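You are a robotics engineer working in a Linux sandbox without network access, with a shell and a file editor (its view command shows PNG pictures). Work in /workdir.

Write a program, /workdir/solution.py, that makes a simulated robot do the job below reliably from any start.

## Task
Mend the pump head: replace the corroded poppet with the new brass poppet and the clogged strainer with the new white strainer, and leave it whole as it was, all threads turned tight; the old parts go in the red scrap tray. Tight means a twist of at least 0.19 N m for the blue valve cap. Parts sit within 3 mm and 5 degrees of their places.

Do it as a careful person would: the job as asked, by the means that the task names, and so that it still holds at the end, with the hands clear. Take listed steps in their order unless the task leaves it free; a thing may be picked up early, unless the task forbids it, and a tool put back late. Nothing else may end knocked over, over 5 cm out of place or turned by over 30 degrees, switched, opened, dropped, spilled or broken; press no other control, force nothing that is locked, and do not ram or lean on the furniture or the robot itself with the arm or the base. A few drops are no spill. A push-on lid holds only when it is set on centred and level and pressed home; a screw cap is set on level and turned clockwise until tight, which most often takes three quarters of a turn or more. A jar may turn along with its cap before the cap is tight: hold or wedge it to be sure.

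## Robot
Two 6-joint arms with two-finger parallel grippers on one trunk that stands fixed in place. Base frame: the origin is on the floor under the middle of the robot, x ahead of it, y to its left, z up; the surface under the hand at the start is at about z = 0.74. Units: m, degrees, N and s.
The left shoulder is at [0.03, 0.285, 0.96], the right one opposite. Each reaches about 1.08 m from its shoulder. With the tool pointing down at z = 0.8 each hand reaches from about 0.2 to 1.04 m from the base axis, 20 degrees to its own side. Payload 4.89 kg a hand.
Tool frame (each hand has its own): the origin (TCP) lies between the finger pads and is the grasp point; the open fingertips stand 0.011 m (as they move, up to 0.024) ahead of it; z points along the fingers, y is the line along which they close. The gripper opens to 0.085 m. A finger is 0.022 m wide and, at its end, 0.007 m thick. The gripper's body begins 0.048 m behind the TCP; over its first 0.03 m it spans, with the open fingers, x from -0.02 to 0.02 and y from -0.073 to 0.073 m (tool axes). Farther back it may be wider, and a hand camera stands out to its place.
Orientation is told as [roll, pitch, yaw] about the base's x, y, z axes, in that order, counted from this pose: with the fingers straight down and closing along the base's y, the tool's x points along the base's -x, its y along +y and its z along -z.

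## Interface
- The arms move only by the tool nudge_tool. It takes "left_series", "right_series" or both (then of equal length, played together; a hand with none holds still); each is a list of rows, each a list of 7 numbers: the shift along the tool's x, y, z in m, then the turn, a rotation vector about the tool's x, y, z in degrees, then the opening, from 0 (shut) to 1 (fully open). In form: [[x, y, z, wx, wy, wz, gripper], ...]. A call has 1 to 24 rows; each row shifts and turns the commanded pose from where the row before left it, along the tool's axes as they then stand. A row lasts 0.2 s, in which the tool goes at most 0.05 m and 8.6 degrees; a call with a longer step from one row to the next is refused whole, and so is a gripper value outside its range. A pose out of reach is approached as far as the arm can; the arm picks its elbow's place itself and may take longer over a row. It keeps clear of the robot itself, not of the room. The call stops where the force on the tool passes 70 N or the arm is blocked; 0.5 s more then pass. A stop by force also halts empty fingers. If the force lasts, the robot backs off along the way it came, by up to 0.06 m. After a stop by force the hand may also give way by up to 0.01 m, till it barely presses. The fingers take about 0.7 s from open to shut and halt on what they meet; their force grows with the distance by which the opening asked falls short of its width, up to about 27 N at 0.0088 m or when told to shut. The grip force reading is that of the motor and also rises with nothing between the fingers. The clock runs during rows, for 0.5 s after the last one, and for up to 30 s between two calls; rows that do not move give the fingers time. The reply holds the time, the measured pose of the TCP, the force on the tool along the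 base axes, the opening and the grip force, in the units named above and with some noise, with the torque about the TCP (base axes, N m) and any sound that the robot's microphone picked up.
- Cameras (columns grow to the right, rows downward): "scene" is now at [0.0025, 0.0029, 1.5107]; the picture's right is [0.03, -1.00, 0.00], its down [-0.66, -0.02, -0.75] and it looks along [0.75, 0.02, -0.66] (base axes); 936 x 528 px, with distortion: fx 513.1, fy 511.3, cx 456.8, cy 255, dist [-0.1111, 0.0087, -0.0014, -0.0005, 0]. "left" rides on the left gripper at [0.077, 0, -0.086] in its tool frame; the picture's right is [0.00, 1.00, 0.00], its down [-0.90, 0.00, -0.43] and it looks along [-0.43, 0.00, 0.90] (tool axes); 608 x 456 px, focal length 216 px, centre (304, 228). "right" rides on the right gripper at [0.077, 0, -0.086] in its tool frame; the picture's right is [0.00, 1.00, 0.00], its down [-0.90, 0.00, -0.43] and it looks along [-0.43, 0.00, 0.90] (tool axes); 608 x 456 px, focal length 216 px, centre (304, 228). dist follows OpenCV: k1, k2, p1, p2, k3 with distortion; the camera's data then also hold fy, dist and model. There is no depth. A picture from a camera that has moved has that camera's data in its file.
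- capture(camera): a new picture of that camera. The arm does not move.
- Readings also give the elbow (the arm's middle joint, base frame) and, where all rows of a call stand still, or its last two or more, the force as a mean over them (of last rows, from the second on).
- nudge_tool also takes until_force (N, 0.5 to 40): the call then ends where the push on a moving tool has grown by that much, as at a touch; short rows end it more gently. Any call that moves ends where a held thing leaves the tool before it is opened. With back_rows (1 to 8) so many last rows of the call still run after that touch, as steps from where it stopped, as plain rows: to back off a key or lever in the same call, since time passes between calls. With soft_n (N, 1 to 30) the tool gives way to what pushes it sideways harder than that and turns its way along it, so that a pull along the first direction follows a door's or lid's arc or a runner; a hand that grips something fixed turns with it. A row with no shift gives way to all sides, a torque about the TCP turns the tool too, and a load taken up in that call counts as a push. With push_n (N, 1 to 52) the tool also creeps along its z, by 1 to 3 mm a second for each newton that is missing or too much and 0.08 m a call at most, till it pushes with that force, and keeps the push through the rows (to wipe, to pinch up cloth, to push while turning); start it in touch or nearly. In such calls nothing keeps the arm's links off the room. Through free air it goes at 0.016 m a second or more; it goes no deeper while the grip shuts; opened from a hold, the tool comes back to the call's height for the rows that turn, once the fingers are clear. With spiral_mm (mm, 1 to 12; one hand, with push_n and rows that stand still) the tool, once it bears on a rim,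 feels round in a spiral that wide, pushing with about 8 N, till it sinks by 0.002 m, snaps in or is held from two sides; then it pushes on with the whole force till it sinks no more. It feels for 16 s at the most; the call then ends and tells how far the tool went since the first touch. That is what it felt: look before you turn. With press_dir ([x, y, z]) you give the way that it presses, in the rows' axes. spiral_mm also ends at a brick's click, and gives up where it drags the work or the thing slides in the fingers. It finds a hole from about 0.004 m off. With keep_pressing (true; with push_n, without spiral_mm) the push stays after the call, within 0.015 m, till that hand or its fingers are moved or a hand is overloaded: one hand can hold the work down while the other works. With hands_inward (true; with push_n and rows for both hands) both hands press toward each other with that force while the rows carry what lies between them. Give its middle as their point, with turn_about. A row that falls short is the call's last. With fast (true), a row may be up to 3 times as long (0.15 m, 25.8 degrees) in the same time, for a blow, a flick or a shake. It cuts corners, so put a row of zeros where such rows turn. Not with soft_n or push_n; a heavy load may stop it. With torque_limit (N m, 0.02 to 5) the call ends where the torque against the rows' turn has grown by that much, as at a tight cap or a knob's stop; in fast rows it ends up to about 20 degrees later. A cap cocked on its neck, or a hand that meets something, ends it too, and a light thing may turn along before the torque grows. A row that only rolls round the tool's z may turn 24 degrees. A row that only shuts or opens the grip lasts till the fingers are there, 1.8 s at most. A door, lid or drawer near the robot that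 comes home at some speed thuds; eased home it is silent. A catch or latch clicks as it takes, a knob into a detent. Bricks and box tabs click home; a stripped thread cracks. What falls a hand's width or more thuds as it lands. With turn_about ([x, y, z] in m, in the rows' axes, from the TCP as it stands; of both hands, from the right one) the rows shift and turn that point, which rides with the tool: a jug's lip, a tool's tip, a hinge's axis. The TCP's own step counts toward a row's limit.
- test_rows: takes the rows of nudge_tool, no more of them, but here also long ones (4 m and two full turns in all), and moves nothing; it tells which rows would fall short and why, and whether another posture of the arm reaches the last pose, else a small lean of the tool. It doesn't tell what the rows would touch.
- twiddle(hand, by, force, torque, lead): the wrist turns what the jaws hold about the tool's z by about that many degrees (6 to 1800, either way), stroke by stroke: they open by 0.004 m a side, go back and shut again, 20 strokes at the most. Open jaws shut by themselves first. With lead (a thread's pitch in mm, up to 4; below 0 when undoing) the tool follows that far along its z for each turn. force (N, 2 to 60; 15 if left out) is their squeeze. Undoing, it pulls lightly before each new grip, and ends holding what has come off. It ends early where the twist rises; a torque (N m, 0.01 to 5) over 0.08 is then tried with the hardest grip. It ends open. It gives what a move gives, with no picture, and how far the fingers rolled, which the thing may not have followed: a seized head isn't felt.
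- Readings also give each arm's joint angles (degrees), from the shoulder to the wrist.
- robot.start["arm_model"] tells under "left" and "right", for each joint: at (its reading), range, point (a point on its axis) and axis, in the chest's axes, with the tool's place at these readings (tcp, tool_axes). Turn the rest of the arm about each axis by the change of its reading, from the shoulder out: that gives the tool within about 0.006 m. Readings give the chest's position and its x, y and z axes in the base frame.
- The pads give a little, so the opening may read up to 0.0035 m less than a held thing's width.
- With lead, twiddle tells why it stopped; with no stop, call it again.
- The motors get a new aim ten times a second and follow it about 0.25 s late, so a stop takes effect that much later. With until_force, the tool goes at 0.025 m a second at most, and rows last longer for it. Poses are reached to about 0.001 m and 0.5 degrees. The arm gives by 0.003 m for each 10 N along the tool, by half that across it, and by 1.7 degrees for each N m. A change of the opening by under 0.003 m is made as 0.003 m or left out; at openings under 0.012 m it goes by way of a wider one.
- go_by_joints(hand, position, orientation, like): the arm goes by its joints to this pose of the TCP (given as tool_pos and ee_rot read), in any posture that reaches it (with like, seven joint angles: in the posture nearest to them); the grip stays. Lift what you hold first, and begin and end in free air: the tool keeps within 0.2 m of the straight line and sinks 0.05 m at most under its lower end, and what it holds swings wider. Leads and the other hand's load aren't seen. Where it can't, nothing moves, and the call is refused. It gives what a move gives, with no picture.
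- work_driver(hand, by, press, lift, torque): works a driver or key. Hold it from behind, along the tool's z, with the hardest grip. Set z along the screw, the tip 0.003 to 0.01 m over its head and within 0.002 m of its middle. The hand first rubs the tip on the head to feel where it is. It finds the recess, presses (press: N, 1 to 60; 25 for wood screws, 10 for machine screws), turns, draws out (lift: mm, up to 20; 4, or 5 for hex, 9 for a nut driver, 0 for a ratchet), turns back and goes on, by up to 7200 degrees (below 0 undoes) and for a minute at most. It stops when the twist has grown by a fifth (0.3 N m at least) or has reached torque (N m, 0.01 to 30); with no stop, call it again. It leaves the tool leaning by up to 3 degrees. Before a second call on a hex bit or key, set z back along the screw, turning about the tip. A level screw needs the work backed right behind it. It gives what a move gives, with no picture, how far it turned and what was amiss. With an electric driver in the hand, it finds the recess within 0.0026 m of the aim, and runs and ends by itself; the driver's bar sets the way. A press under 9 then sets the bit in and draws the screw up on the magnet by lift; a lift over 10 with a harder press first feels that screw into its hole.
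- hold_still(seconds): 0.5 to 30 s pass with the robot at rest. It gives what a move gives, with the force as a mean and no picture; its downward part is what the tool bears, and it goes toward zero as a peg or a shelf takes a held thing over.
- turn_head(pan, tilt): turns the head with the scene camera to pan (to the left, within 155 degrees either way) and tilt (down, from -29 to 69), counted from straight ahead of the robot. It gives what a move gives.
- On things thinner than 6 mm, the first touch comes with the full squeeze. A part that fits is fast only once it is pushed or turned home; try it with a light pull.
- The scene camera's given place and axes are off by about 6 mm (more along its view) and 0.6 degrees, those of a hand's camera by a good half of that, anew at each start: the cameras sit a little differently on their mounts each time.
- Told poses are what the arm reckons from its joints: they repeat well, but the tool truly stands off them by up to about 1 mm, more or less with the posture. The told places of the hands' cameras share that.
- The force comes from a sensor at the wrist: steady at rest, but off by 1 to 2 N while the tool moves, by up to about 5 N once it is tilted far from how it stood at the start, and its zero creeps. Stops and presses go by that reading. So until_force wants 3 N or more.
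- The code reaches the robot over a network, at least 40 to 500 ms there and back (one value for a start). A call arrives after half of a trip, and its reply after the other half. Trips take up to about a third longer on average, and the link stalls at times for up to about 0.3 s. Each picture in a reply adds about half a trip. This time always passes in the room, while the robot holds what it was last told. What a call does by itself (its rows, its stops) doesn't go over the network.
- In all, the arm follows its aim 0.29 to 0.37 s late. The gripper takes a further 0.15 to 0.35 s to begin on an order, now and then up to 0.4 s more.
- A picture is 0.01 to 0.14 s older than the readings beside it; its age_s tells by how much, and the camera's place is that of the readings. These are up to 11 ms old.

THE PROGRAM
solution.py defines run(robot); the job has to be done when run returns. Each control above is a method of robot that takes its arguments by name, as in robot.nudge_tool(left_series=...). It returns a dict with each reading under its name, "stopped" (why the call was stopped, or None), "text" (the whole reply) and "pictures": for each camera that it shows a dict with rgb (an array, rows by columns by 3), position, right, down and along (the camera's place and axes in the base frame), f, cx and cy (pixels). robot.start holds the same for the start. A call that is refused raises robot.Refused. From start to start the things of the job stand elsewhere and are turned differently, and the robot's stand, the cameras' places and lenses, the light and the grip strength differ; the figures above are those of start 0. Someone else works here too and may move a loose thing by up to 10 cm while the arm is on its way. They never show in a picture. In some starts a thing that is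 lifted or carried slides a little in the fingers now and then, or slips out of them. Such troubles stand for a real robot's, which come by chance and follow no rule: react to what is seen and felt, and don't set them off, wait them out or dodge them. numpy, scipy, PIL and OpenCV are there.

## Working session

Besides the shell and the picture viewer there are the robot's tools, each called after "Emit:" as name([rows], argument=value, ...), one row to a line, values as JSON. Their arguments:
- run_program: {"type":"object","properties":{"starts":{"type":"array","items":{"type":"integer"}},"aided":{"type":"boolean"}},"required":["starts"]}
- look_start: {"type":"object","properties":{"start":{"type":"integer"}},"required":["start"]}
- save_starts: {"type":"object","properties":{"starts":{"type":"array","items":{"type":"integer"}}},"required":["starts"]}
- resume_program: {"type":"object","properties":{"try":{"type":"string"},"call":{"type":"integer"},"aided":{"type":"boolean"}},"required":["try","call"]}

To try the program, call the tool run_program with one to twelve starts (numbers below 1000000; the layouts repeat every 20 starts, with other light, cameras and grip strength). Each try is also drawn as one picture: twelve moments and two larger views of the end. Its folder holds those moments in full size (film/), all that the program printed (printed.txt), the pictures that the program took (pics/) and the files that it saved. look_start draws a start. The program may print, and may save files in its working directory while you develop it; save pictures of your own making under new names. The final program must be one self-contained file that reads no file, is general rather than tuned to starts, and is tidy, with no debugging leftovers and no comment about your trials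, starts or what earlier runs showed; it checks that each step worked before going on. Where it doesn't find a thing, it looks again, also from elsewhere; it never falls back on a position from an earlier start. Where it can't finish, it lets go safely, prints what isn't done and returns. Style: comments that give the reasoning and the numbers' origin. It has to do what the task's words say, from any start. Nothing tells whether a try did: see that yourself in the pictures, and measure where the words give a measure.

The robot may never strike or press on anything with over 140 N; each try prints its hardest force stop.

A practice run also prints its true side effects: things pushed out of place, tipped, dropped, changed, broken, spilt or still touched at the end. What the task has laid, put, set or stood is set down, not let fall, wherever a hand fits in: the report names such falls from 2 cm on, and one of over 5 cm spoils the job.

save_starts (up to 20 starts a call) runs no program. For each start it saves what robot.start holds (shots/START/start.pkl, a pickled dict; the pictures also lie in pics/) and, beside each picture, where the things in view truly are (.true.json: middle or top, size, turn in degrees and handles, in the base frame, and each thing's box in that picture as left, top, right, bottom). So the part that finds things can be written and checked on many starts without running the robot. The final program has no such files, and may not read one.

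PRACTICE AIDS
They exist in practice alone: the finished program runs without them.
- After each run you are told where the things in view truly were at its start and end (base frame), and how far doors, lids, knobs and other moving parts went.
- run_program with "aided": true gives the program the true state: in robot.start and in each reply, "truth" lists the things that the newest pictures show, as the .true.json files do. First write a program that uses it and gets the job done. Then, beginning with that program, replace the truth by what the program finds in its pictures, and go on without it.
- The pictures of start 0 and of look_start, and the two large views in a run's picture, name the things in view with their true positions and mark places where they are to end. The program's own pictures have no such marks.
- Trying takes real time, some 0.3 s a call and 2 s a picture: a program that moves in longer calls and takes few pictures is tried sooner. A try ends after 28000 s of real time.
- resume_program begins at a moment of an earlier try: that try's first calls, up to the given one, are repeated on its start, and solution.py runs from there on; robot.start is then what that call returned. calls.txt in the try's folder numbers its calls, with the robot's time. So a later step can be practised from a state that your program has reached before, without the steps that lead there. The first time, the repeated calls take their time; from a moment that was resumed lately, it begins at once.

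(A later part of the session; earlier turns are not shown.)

```bash
cd /workdir; sed -n 1,420p solution.py
```

```text
"""Mend the pump head.

Under its blue cap the pump holds the strainer, and inside that a spring on the
stem of the poppet.  The program unscrews the cap, takes these three out, puts
the two old parts in the scrap tray, fits the new poppet, the spring and the
new strainer, and screws the cap tight.

Things are found by laying their known outline and colour over a picture.  A
loose thing may be moved at any time, so it is looked at again right before it
is gripped.  Whether a part is held, seated or tight is felt: by the opening of
the fingers, by the height at which something is touched, and by the torque.

Units are m, degrees and N; positions are in the base frame unless noted.
Sizes of the parts and of the pump are measured on them; those of the gripper
and the cameras are the robot's own figures.
"""
import contextlib
import itertools

import cv2
import numpy as np
from scipy.spatial.transform import Rotation

UP = np.array([0.0, 0.0, 1.0])
STANDING = [(0, 0)]         # the one attitude (heading, tilt) of an upright round part
BENCH = 0.74                # height of the bench top
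PUMP_TALL = 0.165           # from the bench to the top of the tight cap
WELL = 0.053                # from the top of the tight cap down to the floor of the well
NECK = 0.010                # from that floor up to the rim of the neck
TRAY_FLOOR = 0.004          # over the bench
MOVED = 0.13                # how far to look for a thing that someone may have moved by 0.1
WORKPLACE = (0.25, 0.6)     # the bench reaches this far in x and y from the pump, at least
PITCH = 0.002               # of the cap's thread, which is three turns long

FULL = 0.085                # widest opening of the fingers
STROKE = (-140.0, 150.0)    # yaws between which the wrist turns, 10 or more short of its stops
MARGIN = 0.012              # room kept to everything while travelling
HOVER = 0.06                # looks are taken from this far over the grip: above any part
TOUCH = 4.0                 # a touch, safely over the 3 N that the wrist can tell
LEVEL = 0.0012              # felt heights agree within this: half the step from poppet to spring
SLIDE = 0.028               # a part can't have slid farther down the pads and still be held
RUNNING = 0.12              # N m: a little more than it takes to run the cap along its thread
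TIGHT = 0.33                # N m: the 0.19 asked for, and ample allowance for the wrist's error

CAMERA = np.array([0.077, 0.0, -0.086])     # the hand camera's nominal place, tool frame
CAMERA_AXES = np.array([[0.0, 1.0, 0.0], [-0.9022, 0.0, -0.4313], [-0.4313, 0.0, 0.9022]])


class Stuck(Exception):
    """The job can't go on."""


class Slipped(Exception):
    """What an arm held has left its fingers."""

    def __init__(self, arm):
        super().__init__(f'the {arm.load.name} slipped out of the fingers')
        self.arm, arm.load = arm, None


# ---------------------------------------------------------------- geometry

def grid(*axes):
    """Every combination of the given values, one in each row."""
    return np.stack(np.meshgrid(*axes), -1).reshape(-1, len(axes)).astype(float)


def unit(vectors):
    return vectors / np.maximum(np.linalg.norm(vectors, axis=-1, keepdims=True), 1e-9)


def apart(a, b):
    """Distance as seen from above."""
    return np.hypot(a[..., 0] - b[..., 0], a[..., 1] - b[..., 1])


def heading(angle):
    """The level direction at this angle from the base's x."""
    angle = np.radians(angle)
    return np.stack([np.cos(angle), np.sin(angle), np.zeros_like(angle)], -1)


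def wrap(angle):
    return (angle + 180) % 360 - 180


def from_rpy(rpy):
    """The tool's axes, as columns, from the robot's roll, pitch and yaw."""
    return Rotation.from_euler('xyz', rpy, degrees=True).as_matrix() @ np.diag([-1.0, 1.0, -1.0])


def tool_axes(yaw=0.0, lean=0.0):
    """Fingers down, leant about their closing line (over 0 lowers the camera), then yawed."""
    return from_rpy([0.0, -lean, yaw])


def yaw_lean(rot):
    yaw = np.degrees(np.arctan2(-rot[0, 1], rot[1, 1]))
    return yaw, np.degrees(np.arctan2(rot[:, 2] @ heading(yaw), -rot[2, 2]))


def tip_reach(opening):
    """How far the fingertips stand ahead of the TCP: their linkage swings in an arc."""
    return 0.024 - 0.013 * (opening / FULL) ** 2.6


def clear_of(width):
    """The opening with which a part is approached and left: 12 mm to spare on each side."""
    return min(FULL, width + 0.024)


def gaps(balls, blocks):
    """For each ball (x, y, z, radius) the gap to the nearest of the blocks, which stand on the floor.

    A block is (x, y, heading, half length, half width, rounding, height of its top).
    """
    offset = balls[:, None, :2] - blocks[:, :2]
    local = (offset[..., 0] + 1j * offset[..., 1]) * np.exp(-1j * np.radians(blocks[:, 2]))
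    beside = np.hypot(np.maximum(abs(local.real) - blocks[:, 3], 0),
                      np.maximum(abs(local.imag) - blocks[:, 4], 0)) - blocks[:, 5]
    above = balls[:, 2:3] - blocks[:, 6]
    return np.hypot(np.maximum(beside, 0), np.maximum(above, 0)).min(1) - balls[:, 3]


def room(balls, blocks):
    return gaps(balls, blocks).min()


def climb(score, start, span):
    """Best (score, point) near start, on a grid that shrinks to 1/20 of span."""
    span = np.array(span, float)
    steps = grid(*[np.linspace(-s, s, 5) if s else [0] for s in span])
    for shrink in 0.6 ** np.arange(7):
        points = start + steps * shrink
        scores = score(points)
        start = points[scores.argmax()]
    return scores.max(), start


# ---------------------------------------------------------------- seeing

class View:
    """A picture, prepared for matching, and where it was taken from.

    Pixels are complex numbers: column + 1j * row.
    """

    def __init__(self, picture, place=None, axes=None):
        self.picture = picture
        self.place = np.array(picture['position']) if place is None else place
        self.axes = np.array([picture[k] for k in ('right', 'down', 'along')]) if axes is None else axes
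        rgb = picture['rgb'].astype(np.float32)

        # Edges: the squared gradient keeps an edge's direction and drops its sign.  Divided by
        # the contrast around it, it is alike in shadow and light; the 5 keeps the grain down.
        smooth = cv2.GaussianBlur(rgb, (0, 0), 1.3)
        slope = (cv2.Scharr(smooth, -1, 1, 0) + 1j * cv2.Scharr(smooth, -1, 0, 1)) / 32
        edges = (slope ** 2).sum(2) / (cv2.GaussianBlur((abs(slope) ** 2).sum(2), (0, 0), 3) + 5)
        edges /= np.sqrt(np.maximum(abs(edges), 1e-6))
        self.edges = np.dstack([edges.real, edges.imag]).astype(np.float32)

        # Busy: near 1 where fine detail is well over the 1.5 % of the bench's own mottling.
        fine, coarse = (cv2.GaussianBlur(rgb.mean(2), (0, 0), blur) for blur in (0.8, 2))
        detail = cv2.GaussianBlur((fine - coarse) ** 2, (0, 0), 1.2) / (coarse + 40) ** 2
        self.busy = detail / (detail + 0.015 ** 2)

        # Tint: log(red / green) and log(blue / green), less the cast that the grey bench shows.
        log = np.log(cv2.GaussianBlur(rgb, (0, 0), 0.8) + 8)
        self.tint = log[..., [0, 2]] - log[..., [1]]
        bench = self.pixels(grid(np.arange(0.6, 1.0, 0.01), np.arange(-0.6, 0.6, 0.01), [BENCH]))
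        lit = bench[self.sample(rgb, bench).min(1) > 45]
        if len(lit):
            self.tint -= np.median(self.sample(self.tint, lit), 0)

    def pixels(self, points):
        local = (points - self.place) @ self.axes.T
        depth = np.maximum(local[..., 2], 0.01)
        x, y = local[..., 0] / depth, local[..., 1] / depth
        if 'dist' in self.picture:
            k1, k2, p1, p2, k3 = self.picture['dist']
            r2 = np.minimum(x * x + y * y, 2)       # far outside the picture the model folds back
            bulge = 1 + r2 * (k1 + r2 * (k2 + r2 * k3))
            x, y = (x * bulge + 2 * p1 * x * y + p2 * (r2 + 2 * x * x),
                    y * bulge + 2 * p2 * x * y + p1 * (r2 + 2 * y * y))
        f, cx, cy = (self.picture[k] for k in ('f', 'cx', 'cy'))
        return cx - 0.5 + f * x + 1j * (cy - 0.5 + self.picture.get('fy', f) * y)

    def shows(self, points, blocks=()):
        """Which points are in the picture, and hidden neither by the gripper nor by the blocks."""
        rows, columns = self.busy.shape
        px = self.pixels(points)
        shown = (px.real > 0) & (px.real < columns) & (px.imag > 0) & (px.imag < rows)
        if 'dist' not in self.picture:      # a hand camera: the gripper is a wedge below the middle
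            slope = (px - (columns + 1j * rows) / 2) / self.picture['f']
            shown &= (slope.imag < 0.15) | (abs(slope.real) > 0.3 + 1.1 * slope.imag)
        if len(blocks):
            for rise in (0, 0.015, 0.03, 0.05, 0.075, 0.1, 0.14, 0.19):     # up the lines of sight
                sight = self.place - points[shown]
                on_sight = points[shown] + sight * np.minimum(rise / sight[:, 2:], 1)
                shown[shown] = gaps(np.c_[on_sight, np.zeros(len(sight))], blocks) > 0
        return shown

    @staticmethod
    def sample(image, px):
        """The image's values at these pixels; 0 outside it."""
        chunks = np.array_split(px.reshape(len(px), -1), 1 + len(px) // 30000)  # OpenCV's limit
        values = [cv2.remap(image, c.real.astype(np.float32), c.imag.astype(np.float32),
                            cv2.INTER_LINEAR) for c in chunks]
        return np.concatenate(values).reshape(px.shape + image.shape[2:])

    def follows(self, lines):
        """How well edges follow the lines [guess, line, point, xyz]: 0 by chance, 1 well."""
        px = self.pixels(lines)
        step = np.diff(px, axis=-1)
        edges = self.sample(self.edges, px[..., 1:] - step / 2)
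        length = np.maximum(abs(step), 1e-6)
        across = -step ** 2 / length
        return (edges[..., 0] * across.real + edges[..., 1] * across.imag).sum((1, 2)) / length.sum((1, 2))

    def likeness(self, points, tint):
        """How well the points [guess, point, xyz] have the tint (two means, two spreads)."""
        off = (self.sample(self.tint, self.pixels(points)) - tint[:2]) / tint[2:]
        return np.exp(-0.5 * (off ** 2).sum(-1)).mean(1)


def camera_place(picture):
    """(score, place in the tool frame) of a hand camera, from the fully open fingertips.

    The camera sits some 3 mm off its nominal place, more than the fits allow.  Its turn is off
    too, but that matters little near the fingertips, where the parts are measured.
    """
    inner, outer = FULL / 2, FULL / 2 + 0.007
    edges = [((0.011, outer, 0.001), (0.011, outer, 0.006)),            # the back of the finger
             ((0.0098, inner + 0.001, 0.0098), (0.0098, outer - 0.001, 0.0098)),    # its round corner
             ((0.007, inner, 0.011), (-0.007, inner, 0.011)),           # the end of the pad
             ((-0.011, inner, 0.007), (-0.011, inner, -0.007)),         # its far side
             ((-0.011, inner, -0.007), (-0.011, inner, -0.020))]
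    finger = np.array([np.linspace(a, b, 9) for a, b in edges])
    fingers = np.concatenate([finger, finger * [1, -1, 1]])
    view = View(picture, CAMERA, CAMERA_AXES)
    # Shifts are counted across and along the line of sight, as the latter shows least.
    sight = unit(-CAMERA)
    ways = np.array([[0, 1, 0], np.cross(sight, [0, 1, 0]), sight])

    def score(shifts):
        return view.follows(fingers - (shifts @ ways)[:, None, None])

    steps = np.linspace(-0.009, 0.009, 19)
    shifts = grid(steps, steps, steps[::3])
    best, shift = climb(score, shifts[score(shifts).argmax()], [0.001, 0.001, 0.003])
    return best, CAMERA + shift @ ways


class Thing:
    """Something to be found.  Its pose is (x, y, height of what it rests on, heading, tilt)."""

    step = 0.004        # of the search grid; a match fades over about as much
    pose = None

    def note(self, pose):
        self.pose = pose

    def find(self, view, points, attitudes):
        """The best (score, pose) near these points, in one of the attitudes (heading, tilt)."""
        if not len(points):
            return 0.0, None
        if len(attitudes) > 1:      # two seconds' worth of points: the likeliest, if there are more
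            points = points[np.argsort(-self.promise(view, points))[:4500]]
        poses = np.concatenate([np.c_[points, np.tile(attitude, (len(points), 1))] for attitude in attitudes])
        scores = np.concatenate([self.score(view, some, 5)
                                 for some in np.array_split(poses, 1 + len(poses) // 3000)])
        span = [self.step, self.step, 0, 10 if len(attitudes) > 1 else 0, 0]
        fits = []
        for _ in range(5):          # the coarse grid may rank the true peak below a few others
            pose = poses[scores.argmax()]
            fits.append(climb(lambda some: self.score(view, some, 11), pose, span))
            scores[(apart(poses, pose) < 2 * self.step) & (abs(wrap(poses[:, 3] - pose[3])) < 40)] = -1
        return max(fits, key=lambda fit: fit[0])

    def around(self, centre, reach):
        """The search grid on the bench, up to reach (one value, or x and y) from centre."""
        x, y = (np.arange(-r, r + 1e-6, self.step) for r in np.broadcast_to(reach, 2))
        return grid(centre[0] + x, centre[1] + y, [BENCH])


class Fixture(Thing):
    """The tray or the leaflet: a four-cornered outline, and the blocks to keep clear of."""

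    step = 0.008
    attitudes = [(angle, 0) for angle in range(-42, 43, 6)]

    def __init__(self, name, corners, tint, blocks, enough):
        self.name, self.corners, self.enough = name, np.array(corners), enough
        self.tint, self.own_blocks = np.array(tint), np.array(blocks)

    @staticmethod
    def placed(points, poses):
        """Points [point, xyz] of its own frame, at each of the poses."""
        turned = (points[:, 0] + 1j * points[:, 1]) * np.exp(1j * np.radians(poses[:, 3:4]))
        heights = np.broadcast_to(points[:, 2], turned.shape)
        return poses[:, None, :3] + np.stack([turned.real, turned.imag, heights], -1)

    def promise(self, view, points):
        middle = self.corners.mean(0)
        return view.likeness(points[:, None] + (self.corners + middle) / 2, self.tint)

    def score(self, view, poses, count):
        rim = np.linspace(self.corners, np.roll(self.corners, 1, 0), 2 * count, axis=1).reshape(-1, 3)
        lines = self.placed(rim, poses).reshape(len(poses), 4, -1, 3)
        inside = self.placed(0.9 * rim[::2] + 0.1 * rim.mean(0), poses)
        return view.follows(lines) * np.sqrt(view.likeness(inside, self.tint))

    def blocks(self):
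        middles = self.placed(self.own_blocks, self.pose[None])[0]
        return [(x, y, self.pose[3], half_x, half_y, 0, top)
                for (x, y, top), (half_x, half_y) in zip(middles, self.own_blocks[:, 3:])]


class Part(Thing):
    """A round part: cylinders (radius, from, to) along its axis, counted from its foot."""

    def __init__(self, name, cylinders, tint, enough, width, hold, seat, hollow=False):
        self.name, self.cylinders, self.tint = name, cylinders, np.array(tint)
        self.enough = enough    # the score from which a match is believed
        self.width = width      # between the pads
        self.hold = hold        # the TCP's height over its foot when it is gripped standing
        self.seat = seat        # the height of its foot over the floor of the pump's well
        self.hollow = hollow    # whether its foot is open and its top shut
        self.radius, self.height = cylinders[0][0], cylinders[-1][2]
        self.plain = len(cylinders) == 1    # its outline is the same end for end
        # How it may have fallen.  A poppet's thin end droops by 10 degrees.
        self.fallen = ([(angle, 90) for angle in range(0, 180, 15)] + [(0, 180)] if self.plain
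                       else [(angle, 100) for angle in range(0, 360, 15)])
        self.fell = False       # whether it may have fallen over at some time
        self.doubtful = False   # whether its ends may have been mistaken since
        self.place = None       # 'pump', 'bench', 'tray' or 'hand'; None if unknown

    @property
    def lying(self):
        return 45 < self.pose[4] < 135

    def ends(self, poses):
        """The foot and the axis at these poses."""
        tilt = np.radians(poses[..., 4:])
        level = heading(poses[..., 3]) * np.sin(tilt)
        raised = self.radius * np.sin(tilt) + self.height * (poses[..., 4:] > 135)
        return poses[..., :3] + UP * raised - level * self.height / 2, level + UP * np.cos(tilt)

    def swapped(self, pose):
        """The pose at which a plain part shows the same outline, end for end."""
        x, y = pose[:2] + self.ends(pose)[1][:2] * self.cylinders[0][1]
        return np.array([x, y, pose[2], pose[3] + 180, 180 - pose[4]])

    def note(self, pose):
        """A plain part's top is taken to be where it was; failing that, toward the robot."""
        if self.pose is not None:
            before, now = self.ends(self.pose)[1], self.ends(pose)[1]
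            if abs(before @ now) < 0.7:
                self.fell, self.doubtful = True, self.hollow
            if self.plain and (before - [0.1, 0, 0]) @ now < 0:
                pose = self.swapped(pose)
        self.pose = pose

    def lose(self, near, axis=UP):
        """All that is known of the part is that it should be about there, and so turned."""
        angles = np.arctan2([axis[1], np.hypot(*axis[:2])], [axis[0], axis[2]])
        self.place, self.pose = None, np.array([*near[:2], BENCH, *np.degrees(angles)])

    def span(self, rot):
        """How wide it is between fingers that close along the y of rot."""
        return self.height if abs(self.ends(self.pose)[1] @ rot[:, 1]) > 0.7 else self.width

    def rings(self, view, poses):
        """For each pose the camera's distance from the axis, its height along it, and a function
        that gives points by radius, height and angle (0 toward the camera)."""
        foot, axis = self.ends(poses)
        along = ((view.place - foot) * axis).sum(1, keepdims=True)
        beside = view.place - foot - along * axis
        front = unit(beside)
        side = np.cross(axis, front)

        def points(radius, height, angle):
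            return (foot[:, None] + np.asarray(height)[..., None] * axis[:, None]
                    + radius * np.cos(angle)[..., None] * front[:, None]
                    + radius * np.sin(angle)[..., None] * side[:, None])

        return np.linalg.norm(beside, axis=1, keepdims=True), along, points

    def promise(self, view, points):
        middle = points[:, None] + UP * self.radius
        rim = middle + self.radius * heading(np.arange(0, 360, 45))
        return view.likeness(middle, self.tint) * (0.2 + view.sample(view.busy, view.pixels(rim)).mean(1))

    def score(self, view, poses, count):
        distance, along, points = self.rings(view, poses)
        sweep = np.linspace(-1, 1, count)
        lines, skin = [], []
        for radius, low, high in self.cylinders:
            seen = np.arccos(radius / np.maximum(distance, radius))     # half the side that shows
            for end, faces in ((low, along < low), (high, along > high)):
                lines += [points(radius, end, seen * sweep),
                          points(radius, end, np.pi + (np.pi - seen) * sweep * faces)]
            lines += [points(radius, np.linspace(low, high, count), way * seen + 0 * sweep)
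                      for way in (-1, 1)]
            skin += [points(radius, z, np.array([-0.7, 0, 0.7])) for z in np.linspace(low, high, 5)[1:-1]]
        outline = view.follows(np.stack(lines, 1))
        return self.shape(view, poses, outline) * np.sqrt(view.likeness(np.concatenate(skin, 1), self.tint))

    def shape(self, view, poses, outline):
        return outline

    def blocks(self):
        x, y, floor, angle = self.pose[:4]
        if self.lying:
            return [(x, y, angle, self.height / 2, self.radius, 0, floor + 2 * self.radius)]
        return [(x, y, 0, 0, 0, self.radius, floor + self.height)]


class Spring(Part):
    """Bright wire has the bench's grey and a ragged outline, but is busy where the bench is calm."""
```

```bash
cd /workdir; sed -n 420,860p solution.py
```

```text
    """Bright wire has the bench's grey and a ragged outline, but is busy where the bench is calm."""

    def shape(self, view, poses, outline):
        distance, along, points = self.rings(view, poses)
        sweep = np.linspace(-1, 1, 7)
        turns = view.follows(np.stack([points(0.008, z, sweep) for z in np.linspace(0.003, 0.029, 6)], 1))
        # The more an end faces the camera, the better both edges of its wire show.
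        end = np.where(along > self.height / 2, self.height - 0.001, 0.001)
        wire = view.follows(np.stack([points(radius, end, np.linspace(-np.pi, np.pi, 17))
                                      for radius in (0.0068, 0.0095)], 1))
        facing = np.cos(np.arctan2(distance, along - self.height / 2))[:, 0] ** 2

        # It is evenly busy, unlike an edge, and a ring of pixels 4 px clear of its outline is calm.
        coils = np.concatenate([points(0.7 * self.radius, z, np.arange(6) * np.pi / 3)
                                for z in np.linspace(0.008, self.height, 4)], 1)
        foot, axis = self.ends(poses)
        low, high = view.pixels(foot), view.pixels(foot + axis * self.height)
        scale = view.picture['f'] / ((foot + axis * self.height / 2 - view.place) @ view.axes[2])
        out = (1.25 * self.radius * scale + 4) * np.exp(1j * np.angle(high - low))
        fan = out[:, None] * np.exp(0.5j * np.pi * sweep)
        ring = np.c_[high[:, None] + fan, low[:, None] - fan, ((low + high) / 2)[:, None] + fan[:, [0, -1]]]
        inside = view.sample(view.busy, view.pixels(coils))
        busy = inside.mean(1) - inside.std(1) - view.sample(view.busy, ring).mean(1)
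        return 0.6 * (busy + outline + 0.8 * facing * (wire - outline)) + 0.1 * turns


# ---------------------------------------------------------------- moving

class Arm:
    """One arm.  The robot takes relative moves, so the commanded pose is kept track of here."""

    def __init__(self, robot, name):
        self.robot, self.name, self.reply = robot, name, robot.start
        self.side = 1 if name == 'left' else -1
        self.base = np.add(robot.start['arm_model'][name]['point'][0], robot.start['chest position'])
        self.pos, self.rot = self.measured()
        self.gap = FULL
        self.camera = CAMERA
        self.load = self.load_span = None           # the part that it holds, and how wide that is
        self.load_foot = self.load_axis = None      # in the tool frame

    def read(self, key):
        return self.reply[f'{self.name}_{key}']

    def measured(self):
        return np.array(self.read('tool_pos')), from_rpy(self.read('ee_rot'))

    def picture(self):
        return self.robot.capture(camera=self.name)['pictures'][self.name]

    def look(self):
        pos, rot = self.measured()
        return View(self.picture(), pos + rot @ self.camera, CAMERA_AXES @ rot.T)

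    # The lengths are those of the arm's model: 0.242 from the TCP to the last bend, from there
    # 0.134 across and 0.1 along the arm's plane to the wrist, and 0.817 on to the shoulder.

    def swing(self, pos, rot):
        """The heading of the arm's plane at this pose."""
        x, y, _ = pos - 0.242 * rot[:, 2] - self.base
        return np.degrees(np.arctan2(y, x) + self.side * np.arcsin(min(1, 0.134 / np.hypot(x, y))))

    def wrist(self, pos, rot):
        bend, across = pos - 0.242 * rot[:, 2], heading(self.swing(pos, rot) + 90)
        return bend - across * ((bend - self.base) @ across) - 0.1 * unit(np.cross(rot[:, 2], across))

    def spare(self, pos, rot):
        """How much farther the arm could stretch at this pose."""
        return 0.817 - np.linalg.norm(self.wrist(pos, rot) - self.base)

    def angles(self, pos, rot):
        """Yaw and lean, the yaw counted the way round that the wrist has to take."""
        (yaw, lean), swing = yaw_lean(rot), self.swing(pos, rot)
        return np.array([swing + wrap(yaw - swing), lean])

    def reaches(self, pos, rot):
        """Whether it can work here, from HOVER above.  The wrist rolls 175 from the arm's plane."""
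        return (abs(wrap(yaw_lean(rot)[0] - self.swing(pos, rot))) < 168
                and min(self.spare(pos + shift, rot) for shift in (0, UP * (HOVER + 0.01))) > 0.003)

    def balls(self, pos, rot, gap):
        """Balls (x, y, z, radius) that cover the fingers, the gripper, its camera and the wrist."""
        half, tip = gap / 2, tip_reach(gap)
        balls = [(0, 0, -0.075, 0.03), (0, 0, -0.11, 0.042), (0, 0, -0.15, 0.042), (0, 0, -0.2, 0.05),
                 (0, 0, -0.25, 0.06), (0.077, 0, -0.095, 0.03)]
        # A finger thickens from its tip up: (x, y from the pad's face, z from the tip, radius).
        finger = [(0.006, 0.0035, -0.005, 0.005), (0.005, 0.004, -0.016, 0.007),
                  (0.003, 0.007, -0.029, 0.01), (0, 0.011, -0.043, 0.014)]
        for way in (-1, 1):
            balls += [(side * x, way * (half + y), tip + z, radius)
                      for x, y, z, radius in finger for side in (-1, 1)]
            balls += [(0, way * (half + 0.06) / 2, -0.045, 0.02), (0, way * 0.053, -0.065, 0.022)]
        balls = np.array(balls)
        return np.vstack([np.c_[pos + balls[:, :3] @ rot.T, balls[:, 3]], [*self.wrist(pos, rot), 0.065]])

    def load_points(self, pos, rot):
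        """The middles and rims of both ends of the held part, as balls without size."""
        angles = np.arange(12)[:, None] * np.pi / 6
        across = unit(np.cross(self.load_axis, [1, 1, 1]))
        rim = np.cos(angles) * across + np.sin(angles) * np.cross(self.load_axis, across)
        points = [self.load_foot + self.load_axis * z + radius * np.vstack([rim, [0, 0, 0]])
                  for radius, z in ((self.load.radius, 0), (self.load.cylinders[-1][0], self.load.height))]
        return np.c_[pos + np.concatenate(points) @ rot.T, np.zeros(26)]

    def send(self, rows, **options):
        """Play rows (shift, turn).  False if they were cut short; Slipped if the load is gone."""
        series = [[*map(float, row), self.gap / FULL] for row in rows]
        self.reply = self.robot.nudge_tool(**{f'{self.name}_series': series}, **options)
        whole = not self.reply['stopped'] and 'out of reach' not in self.reply['text']
        if not whole or 'push_n' in options:
            self.pos, self.rot = self.measured()
        if self.load and self.read('opening') < self.gap + 0.003:
            raise Slipped(self)
        return whole

    def play(self, poses, **options):
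        """One row to each pose (pos, rot) in turn, in calls of at most 24 rows."""
        for first in range(0, len(poses), 24):
            rows = []
            for pos, rot in poses[first:first + 24]:
                turn = Rotation.from_matrix(self.rot.T @ rot).as_rotvec(degrees=True)
                rows.append([*(self.rot.T @ (pos - self.pos)), *turn])
                self.pos, self.rot = pos, rot
            if not self.send(rows, **options):
                return False
        return True

    def go(self, way, step=0.04, **options):
        """Straight from pose to pose, in rows within the robot's limits, then come to rest."""
        poses = [(self.pos, self.rot)]
        for pos, rot in way:
            from_pos, from_rot = poses[-1]
            turn = Rotation.from_matrix(from_rot.T @ rot).as_rotvec(degrees=True)
            count = 1 + int(max(np.linalg.norm(pos - from_pos) / step, np.linalg.norm(turn) / 8))
            poses += [(from_pos + (pos - from_pos) * share,
                       from_rot @ Rotation.from_rotvec(turn * share, degrees=True).as_matrix())
                      for share in np.arange(1, count + 1) / count]
        return self.play(poses[1:] + poses[-1:], **options)

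    def rise(self, by, step=0.015, **options):
        return self.go([(self.pos + UP * by, self.rot)], step, **options)

    def feel_down(self, lowest):
        """Sink slowly.  The TCP's height where something is touched, None if nothing is."""
        way = self.pos[2] - lowest      # in one call, as the force is counted from a call's start
        self.rise(-way, max(0.003, way / 22), until_force=TOUCH)
        return self.measured()[0][2] if self.reply['stopped'] else None

    def settle(self, pos):
        """Correct the hand's place by its readings, to the half millimetre that the arm allows."""
        for _ in range(3):
            error = pos - self.measured()[0]
            error[abs(error) < 0.00055] = 0
            if not error.any():
                break
            self.go([(self.pos + error, self.rot)])
        self.pos = pos

    def grip(self, gap):
        self.gap = min(max(0.0, gap), FULL)
        self.play([(self.pos, self.rot)])

    def roll_to(self, yaw, pitch=0.0, step=22, **options):
        """Turn about the upright tool's axis, following a right-hand thread of this pitch."""
        by = yaw - yaw_lean(self.rot)[0]
        count = 1 + int(abs(by) / step)
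        poses = [(self.pos + UP * pitch * angle / 360,
                  self.rot @ Rotation.from_euler('z', -angle, degrees=True).as_matrix())
                 for angle in by * np.arange(1, count + 1) / count]
        return self.play(poses + poses[-1:], **options)


# ---------------------------------------------------------------- the job

class Job:
    def __init__(self, robot):
        self.robot = robot
        self.arms = [Arm(robot, 'right'), Arm(robot, 'left')]
        self.main = None        # the arm that works on the pump
        self.well = None        # the middle of the floor of the pump's well
        self.searches = 0       # how many there have been
        self.unseen = []        # blocks where the load touched something on its way down

        # Tints are those of the parts' colours, with spreads that cover shade and shine.  The
        # parts are held near their tops, so that the fingertips stay above the pump's neck.
        strainer = [(0.0197, 0.0005, 0.047)]
        poppet = [(0.0115, 0, 0.009), (0.0058, 0.011, 0.04)]
        self.cap = Part('valve cap', [(0.0283, 0.006, 0.049)], (-0.42, 0.16, 0.22, 0.12), 0.5,
                        width=0.0575, hold=0.036, seat=NECK, hollow=True)
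        self.old_strainer = Part('clogged strainer', strainer, (0.4, -0.3, 0.3, 0.14), 0.5,
                                 width=0.04, hold=0.04, seat=0)
        self.new_strainer = Part('white strainer', strainer, (0, 0, 0.1, 0.1), 0.75,
                                 width=0.04, hold=0.04, seat=0, hollow=True)
        self.spring = Spring('spring', [(0.0092, 0.001, 0.032)], (0, 0, 0.1, 0.1), 0.6,
                             width=0.019, hold=0.031, seat=0.01)
        self.old_poppet = Part('corroded poppet', poppet, (-0.25, -0.2, 0.15, 0.12), 0.4,
                               width=0.012, hold=0.04, seat=0)
        self.new_poppet = Part('brass poppet', poppet, (0.17, -0.55, 0.14, 0.28), 0.4,
                               width=0.012, hold=0.04, seat=0)
        self.parts = [self.cap, self.old_strainer, self.spring, self.old_poppet,
                      self.new_poppet, self.new_strainer]
        for part in self.parts[:4]:
            part.place = 'pump'

        # The tray is 0.12 by 0.17 by 0.035 and stands in the way with its four walls.  The
        # leaflet is a tent 0.193 deep, 0.42 wide and 0.265 high, taken as three steps.
        self.tray = Fixture('scrap tray', grid([-0.059, 0.059], [-0.084, 0.084], [0.035])[[0, 1, 3, 2]],
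                            (0.9, 0, 0.45, 0.15),
                            [(x, 0, 0.035, 0.004, 0.085) for x in (-0.056, 0.056)]
                            + [(0, y, 0.035, 0.06, 0.004) for y in (-0.081, 0.081)], 0.3)
        front = [(-0.095, -0.21, 0), (-0.095, 0.21, 0), (0, 0.21, 0.265), (0, -0.21, 0.265)]
        self.leaflet = Fixture('leaflet', front, (0, 0, 0.2, 0.2),
                               [(0, 0, 0.088 * n, 0.032 * (4 - n), 0.21) for n in (1, 2, 3)], 0.5)

    @property
    def yaw(self):
        """The yaw to look and grip at.  Each search changes it, so that no mistake is just repeated."""
        return (0, 30, -30)[self.searches % 3]

    # ------------------------------------------------------------ keeping clear

    def stack_top(self):
        """The top of what is in the pump.  A part that has gone astray may be resting on that."""
        inside = [part.seat + part.height for part in self.parts if part.place == 'pump']
        astray = [part.height for part in self.parts if part.fell and part.place is None]
        return self.well[2] + max([NECK] + inside) + sum(astray)

    def blocks(self, without=None):
        """All that stands on the bench, as far as it is known."""
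        x, y = self.well[:2]
        blocks = [(x, y, 0, 0, 0, 0.032, self.stack_top()),         # neck
                  (x, y, 0, 0, 0, 0.043, BENCH + 0.075),            # body
                  (x, y, 0, 0.033, 0.092, 0, BENCH + 0.075),        # flanges
                  (x, y, 0, 0.058, 0.102, 0, BENCH + 0.012)]        # plate
        loose = [part for part in self.parts if part.place in ('bench', 'tray') and part is not without]
        for thing in loose + [self.tray, self.leaflet]:
            if thing.pose is not None:
                blocks += thing.blocks()
        return np.array(blocks + self.unseen)

    def travel(self, arm, pos, rot, gap=None):
        """Go there, with this opening, once the other arm is out of the way."""
        for other in self.arms:
            if other is not arm:
                self.park(other)
        self.cross(arm, pos, rot, arm.gap if gap is None else gap)

    def cross(self, arm, pos, rot, gap):
        for _ in range(3):      # where the arm falls short of a pose, it plans anew from there
            way = self.way(arm, pos, rot, gap)
            arm.gap = gap
            if arm.go(way, 0.045) or np.linalg.norm(arm.pos - way[-1][0]) < 0.02:
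                return
            if arm.reply['stopped']:
                break
        raise Stuck(f'the {arm.name} arm was held up on its way')

    def way(self, arm, pos, rot, gap):
        """Poses that lead there as low as the things on the way allow, so that nothing can fall far."""
        blocks = np.vstack([self.blocks(), (0, 0, 0, 2, 2, 0, BENCH)])
        start, end = arm.angles(arm.pos, arm.rot), arm.angles(pos, rot)
        count = 1 + int(max(np.linalg.norm(pos - arm.pos) / 0.025, np.linalg.norm(end - start) / 7))
        points = np.linspace(arm.pos, pos, count + 1)
        rots = [tool_axes(*angles) for angles in np.linspace(start, end, count + 1)]
        floors = np.zeros(count + 1)

        def make_room(i):
            point, axes = points[i], rots[i]
            for _ in range(80):
                balls = np.vstack([arm.balls(point, axes, width) for width in (gap, arm.gap)])
                if arm.load:    # it may hang lower than it was gripped
                    balls = np.vstack([balls, arm.load_points(point - UP * (SLIDE - MARGIN), axes)])
                if room(balls, blocks) < MARGIN:
                    point[2] = floors[i] = point[2] + 0.003
                elif arm.spare(point, axes) < 0.002 and 0 < i < count:
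                    point += 0.004 * unit((arm.base - point) * [1, 1, 0])
                else:
                    return

        for i in range(count + 1):
            make_room(i)
        # Rise a step before an obstacle and sink a step after it.
        points[:, 2] = [max(point[2], *floors[max(0, i - 1):i + 2]) for i, point in enumerate(points)]
        for i in range(1, count):
            make_room(i)
        way = list(zip(points, rots))[0 if points[0, 2] > arm.pos[2] else 1:]
        return way if floors[-1] else way + [(pos, rot)]

    def park(self, arm):
        """Out of the other arm's and the head camera's way, in front of the bench."""
        home = np.array([0.5, 0.42 * arm.side, 1.0])
        if np.linalg.norm(arm.pos - home) > 0.01:
            if self.well is None:   # nothing is known yet, but the hands begin above everything
                arm.go([(home, tool_axes())])
            else:
                self.cross(arm, home, tool_axes(), arm.gap)

    # ------------------------------------------------------------ looking

    def head_view(self, pan=None):
        """A look with the head camera, both arms out of its way."""
        for arm in self.arms:
            self.park(arm)
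        if pan is not None:
            self.robot.turn_head(pan=pan, tilt=42)
        return View(self.robot.capture(camera='scene')['pictures']['scene'])

    def view_over(self, point, yaw=0.0):
        """A look at the bench from 0.2 m over this point, or as near to it as a hand gets."""
        pos, rot = np.array([point[0], point[1], BENCH + 0.2]), tool_axes(yaw)
        arm = max(self.arms, key=lambda arm: arm.spare(pos, rot))
        while arm.spare(pos + UP * 0.02, rot) < 0.005:
            pos += 0.01 * unit((arm.base - pos) * [1, 1, 0])
        self.travel(arm, pos, rot, FULL)
        return arm.look()

    def views(self, last):
        """Pictures from ever more places, beginning where the thing was last."""
        if last is not None:
            for yaw in (70, -70, 0):
                yield self.view_over(last, yaw)
        yield self.head_view()
        for x, y in grid([0.02, -0.14], [0.45, 0.2, -0.2, -0.45]):
            yield self.view_over(self.well + [x, y, 0])

    def sighting(self, thing, view, centre, reach):
        """The best (score, pose) of a thing up to reach from centre, where nothing else stands."""
        points = thing.around(centre, reach)
        if thing is self.tray:
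            return thing.find(view, points[view.shows(points)], thing.attitudes)
        points[self.in_tray(points), 2] += TRAY_FLOOR
        blocks = self.blocks(thing)
        free = gaps(np.c_[points, np.zeros(len(points))], blocks) > thing.radius / 2
        points = points[free & view.shows(points + UP * 0.02, blocks)]
        fit = thing.find(view, points, STANDING)
        if thing.fell or fit[0] < thing.enough:
            fallen = thing.find(view, points, thing.fallen)
            if fallen[0] > fit[0] + 0.05:       # with its free heading it fits anything that much better
                return fallen
        return fit

    def spot(self, thing, view, centre, reach=MOVED):
        """Look for a thing near centre and note where it is.  False if it isn't seen."""
        score, pose = self.sighting(thing, view, centre, reach)
        if score < thing.enough:
            return False
        thing.note(pose)
        thing.place = 'tray' if self.in_tray(pose) else 'bench'
        return True

    def search(self, thing):
        """Find a thing.  Away from where it was, it has to show at one place in two pictures."""
        last = thing.pose
        self.searches += 1
        if last is not None and self.spot(thing, self.view_over(last, self.yaw), last):
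            return
        for view in self.views(last):
            score, pose = self.sighting(thing, view, self.well, WORKPLACE)
            if score > 0.7 * thing.enough and self.spot(thing, self.view_over(pose, 35), pose, 0.03):
                return
        if thing is self.tray or not self.seated(thing):    # it may have fallen into its seat
            raise Stuck(f'the {thing.name} is nowhere to be seen')
        thing.place = 'pump'

    def in_tray(self, points):
        if self.tray.pose is None:
            return np.zeros(points.shape[:-1], bool)
        offset, angle = points[..., :3] - self.tray.pose[:3], self.tray.pose[3]
        return (abs(offset @ heading(angle)) < 0.053) & (abs(offset @ heading(angle + 90)) < 0.078)

    def find_cameras(self):
        for arm in self.arms:
            self.park(arm)
            # Three backgrounds, as something dark behind a fingertip may spoil one picture.
            fits = []
            for yaw in (25, -25, 0):
                arm.roll_to(yaw)
                fits.append(camera_place(arm.picture()))
            if max(score for score, _ in fits) < 0.7:
                raise Stuck(f'the {arm.name} camera does not show the fingertips')
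            arm.camera = np.median([place for _, place in fits], 0)

    def find_pump(self):
        for pan in (None, 20, -20):
            if self.sight_pump(self.head_view(pan)) and self.measure_pump():
                return
        raise Stuck('the pump is nowhere to be seen')

    def sight_cap(self, view, centre, reach):
        """Where the tight cap shows, up to reach from centre; None if it doesn't."""
        points = self.cap.around(centre, reach) + UP * (PUMP_TALL - self.cap.height)
        score, pose = self.cap.find(view, points, STANDING)
        return pose[:3] if score > self.cap.enough else None

    def sight_pump(self, view):
        """Look for the pump's cap wherever the arms reach, and note the other things by the way."""
        cap = self.sight_cap(view, (0.82, 0), (0.2, 0.4))
        if cap is None:
            return False
        self.well = np.array([*cap[:2], BENCH + PUMP_TALL - WELL])
        behind = self.leaflet.around(self.well + [0.3, 0, 0], (0.2, 0.45))
        score, pose = self.leaflet.find(view, behind, self.leaflet.attitudes)
        if score > self.leaflet.enough:
            self.leaflet.pose = pose
        for thing in (self.tray, self.new_poppet, self.new_strainer):
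            self.spot(thing, view, self.well, WORKPLACE)
        return True

    def measure_pump(self):
        """Find the pump's axis and height from close by, as the head camera is good to 2 cm only.

        A hand looks from well above, then from three sides, so that what is left of its camera's
        error cancels.  What the three looks have in common, in the tool frame, is that error.
        """
        close = self.well + UP * (WELL + 0.03)
        self.main = arm = max(self.arms, key=lambda arm: arm.spare(close, tool_axes()) - 0.01 * arm.side)
        self.travel(arm, close + [-0.06, 0, 0.065], tool_axes(), FULL)
        cap = self.sight_cap(arm.look(), self.well, 0.06)
        if cap is None:
            return False
        self.well[:2] = close[:2] = cap[:2]
        fixes = []
        for yaw in (-120, 120, 0):
            self.travel(arm, close, tool_axes(yaw))
            fixes.append((self.sight_cap(arm.look(), self.well, 0.012), arm.rot))
        if any(cap is None for cap, _ in fixes):
            return False
        self.well[:2] = np.mean([cap for cap, _ in fixes], 0)[:2]
        arm.camera = arm.camera - np.mean([(cap - self.well) @ rot for cap, rot in fixes], 0) * [1, 1, 0]

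        error = self.feel_pump(WELL)
        if error is not None:
            self.well[2] += error
        return error is not None

    def feel_top(self, arm, top, rot):
        """By how much the shut fingers find a top above this point; None if it isn't there."""
        touch = top + UP * tip_reach(0)
        self.travel(arm, touch + UP * 0.016, rot, 0)
        above = np.array([*touch[:2], arm.pos[2]])
        arm.grip(0)
```

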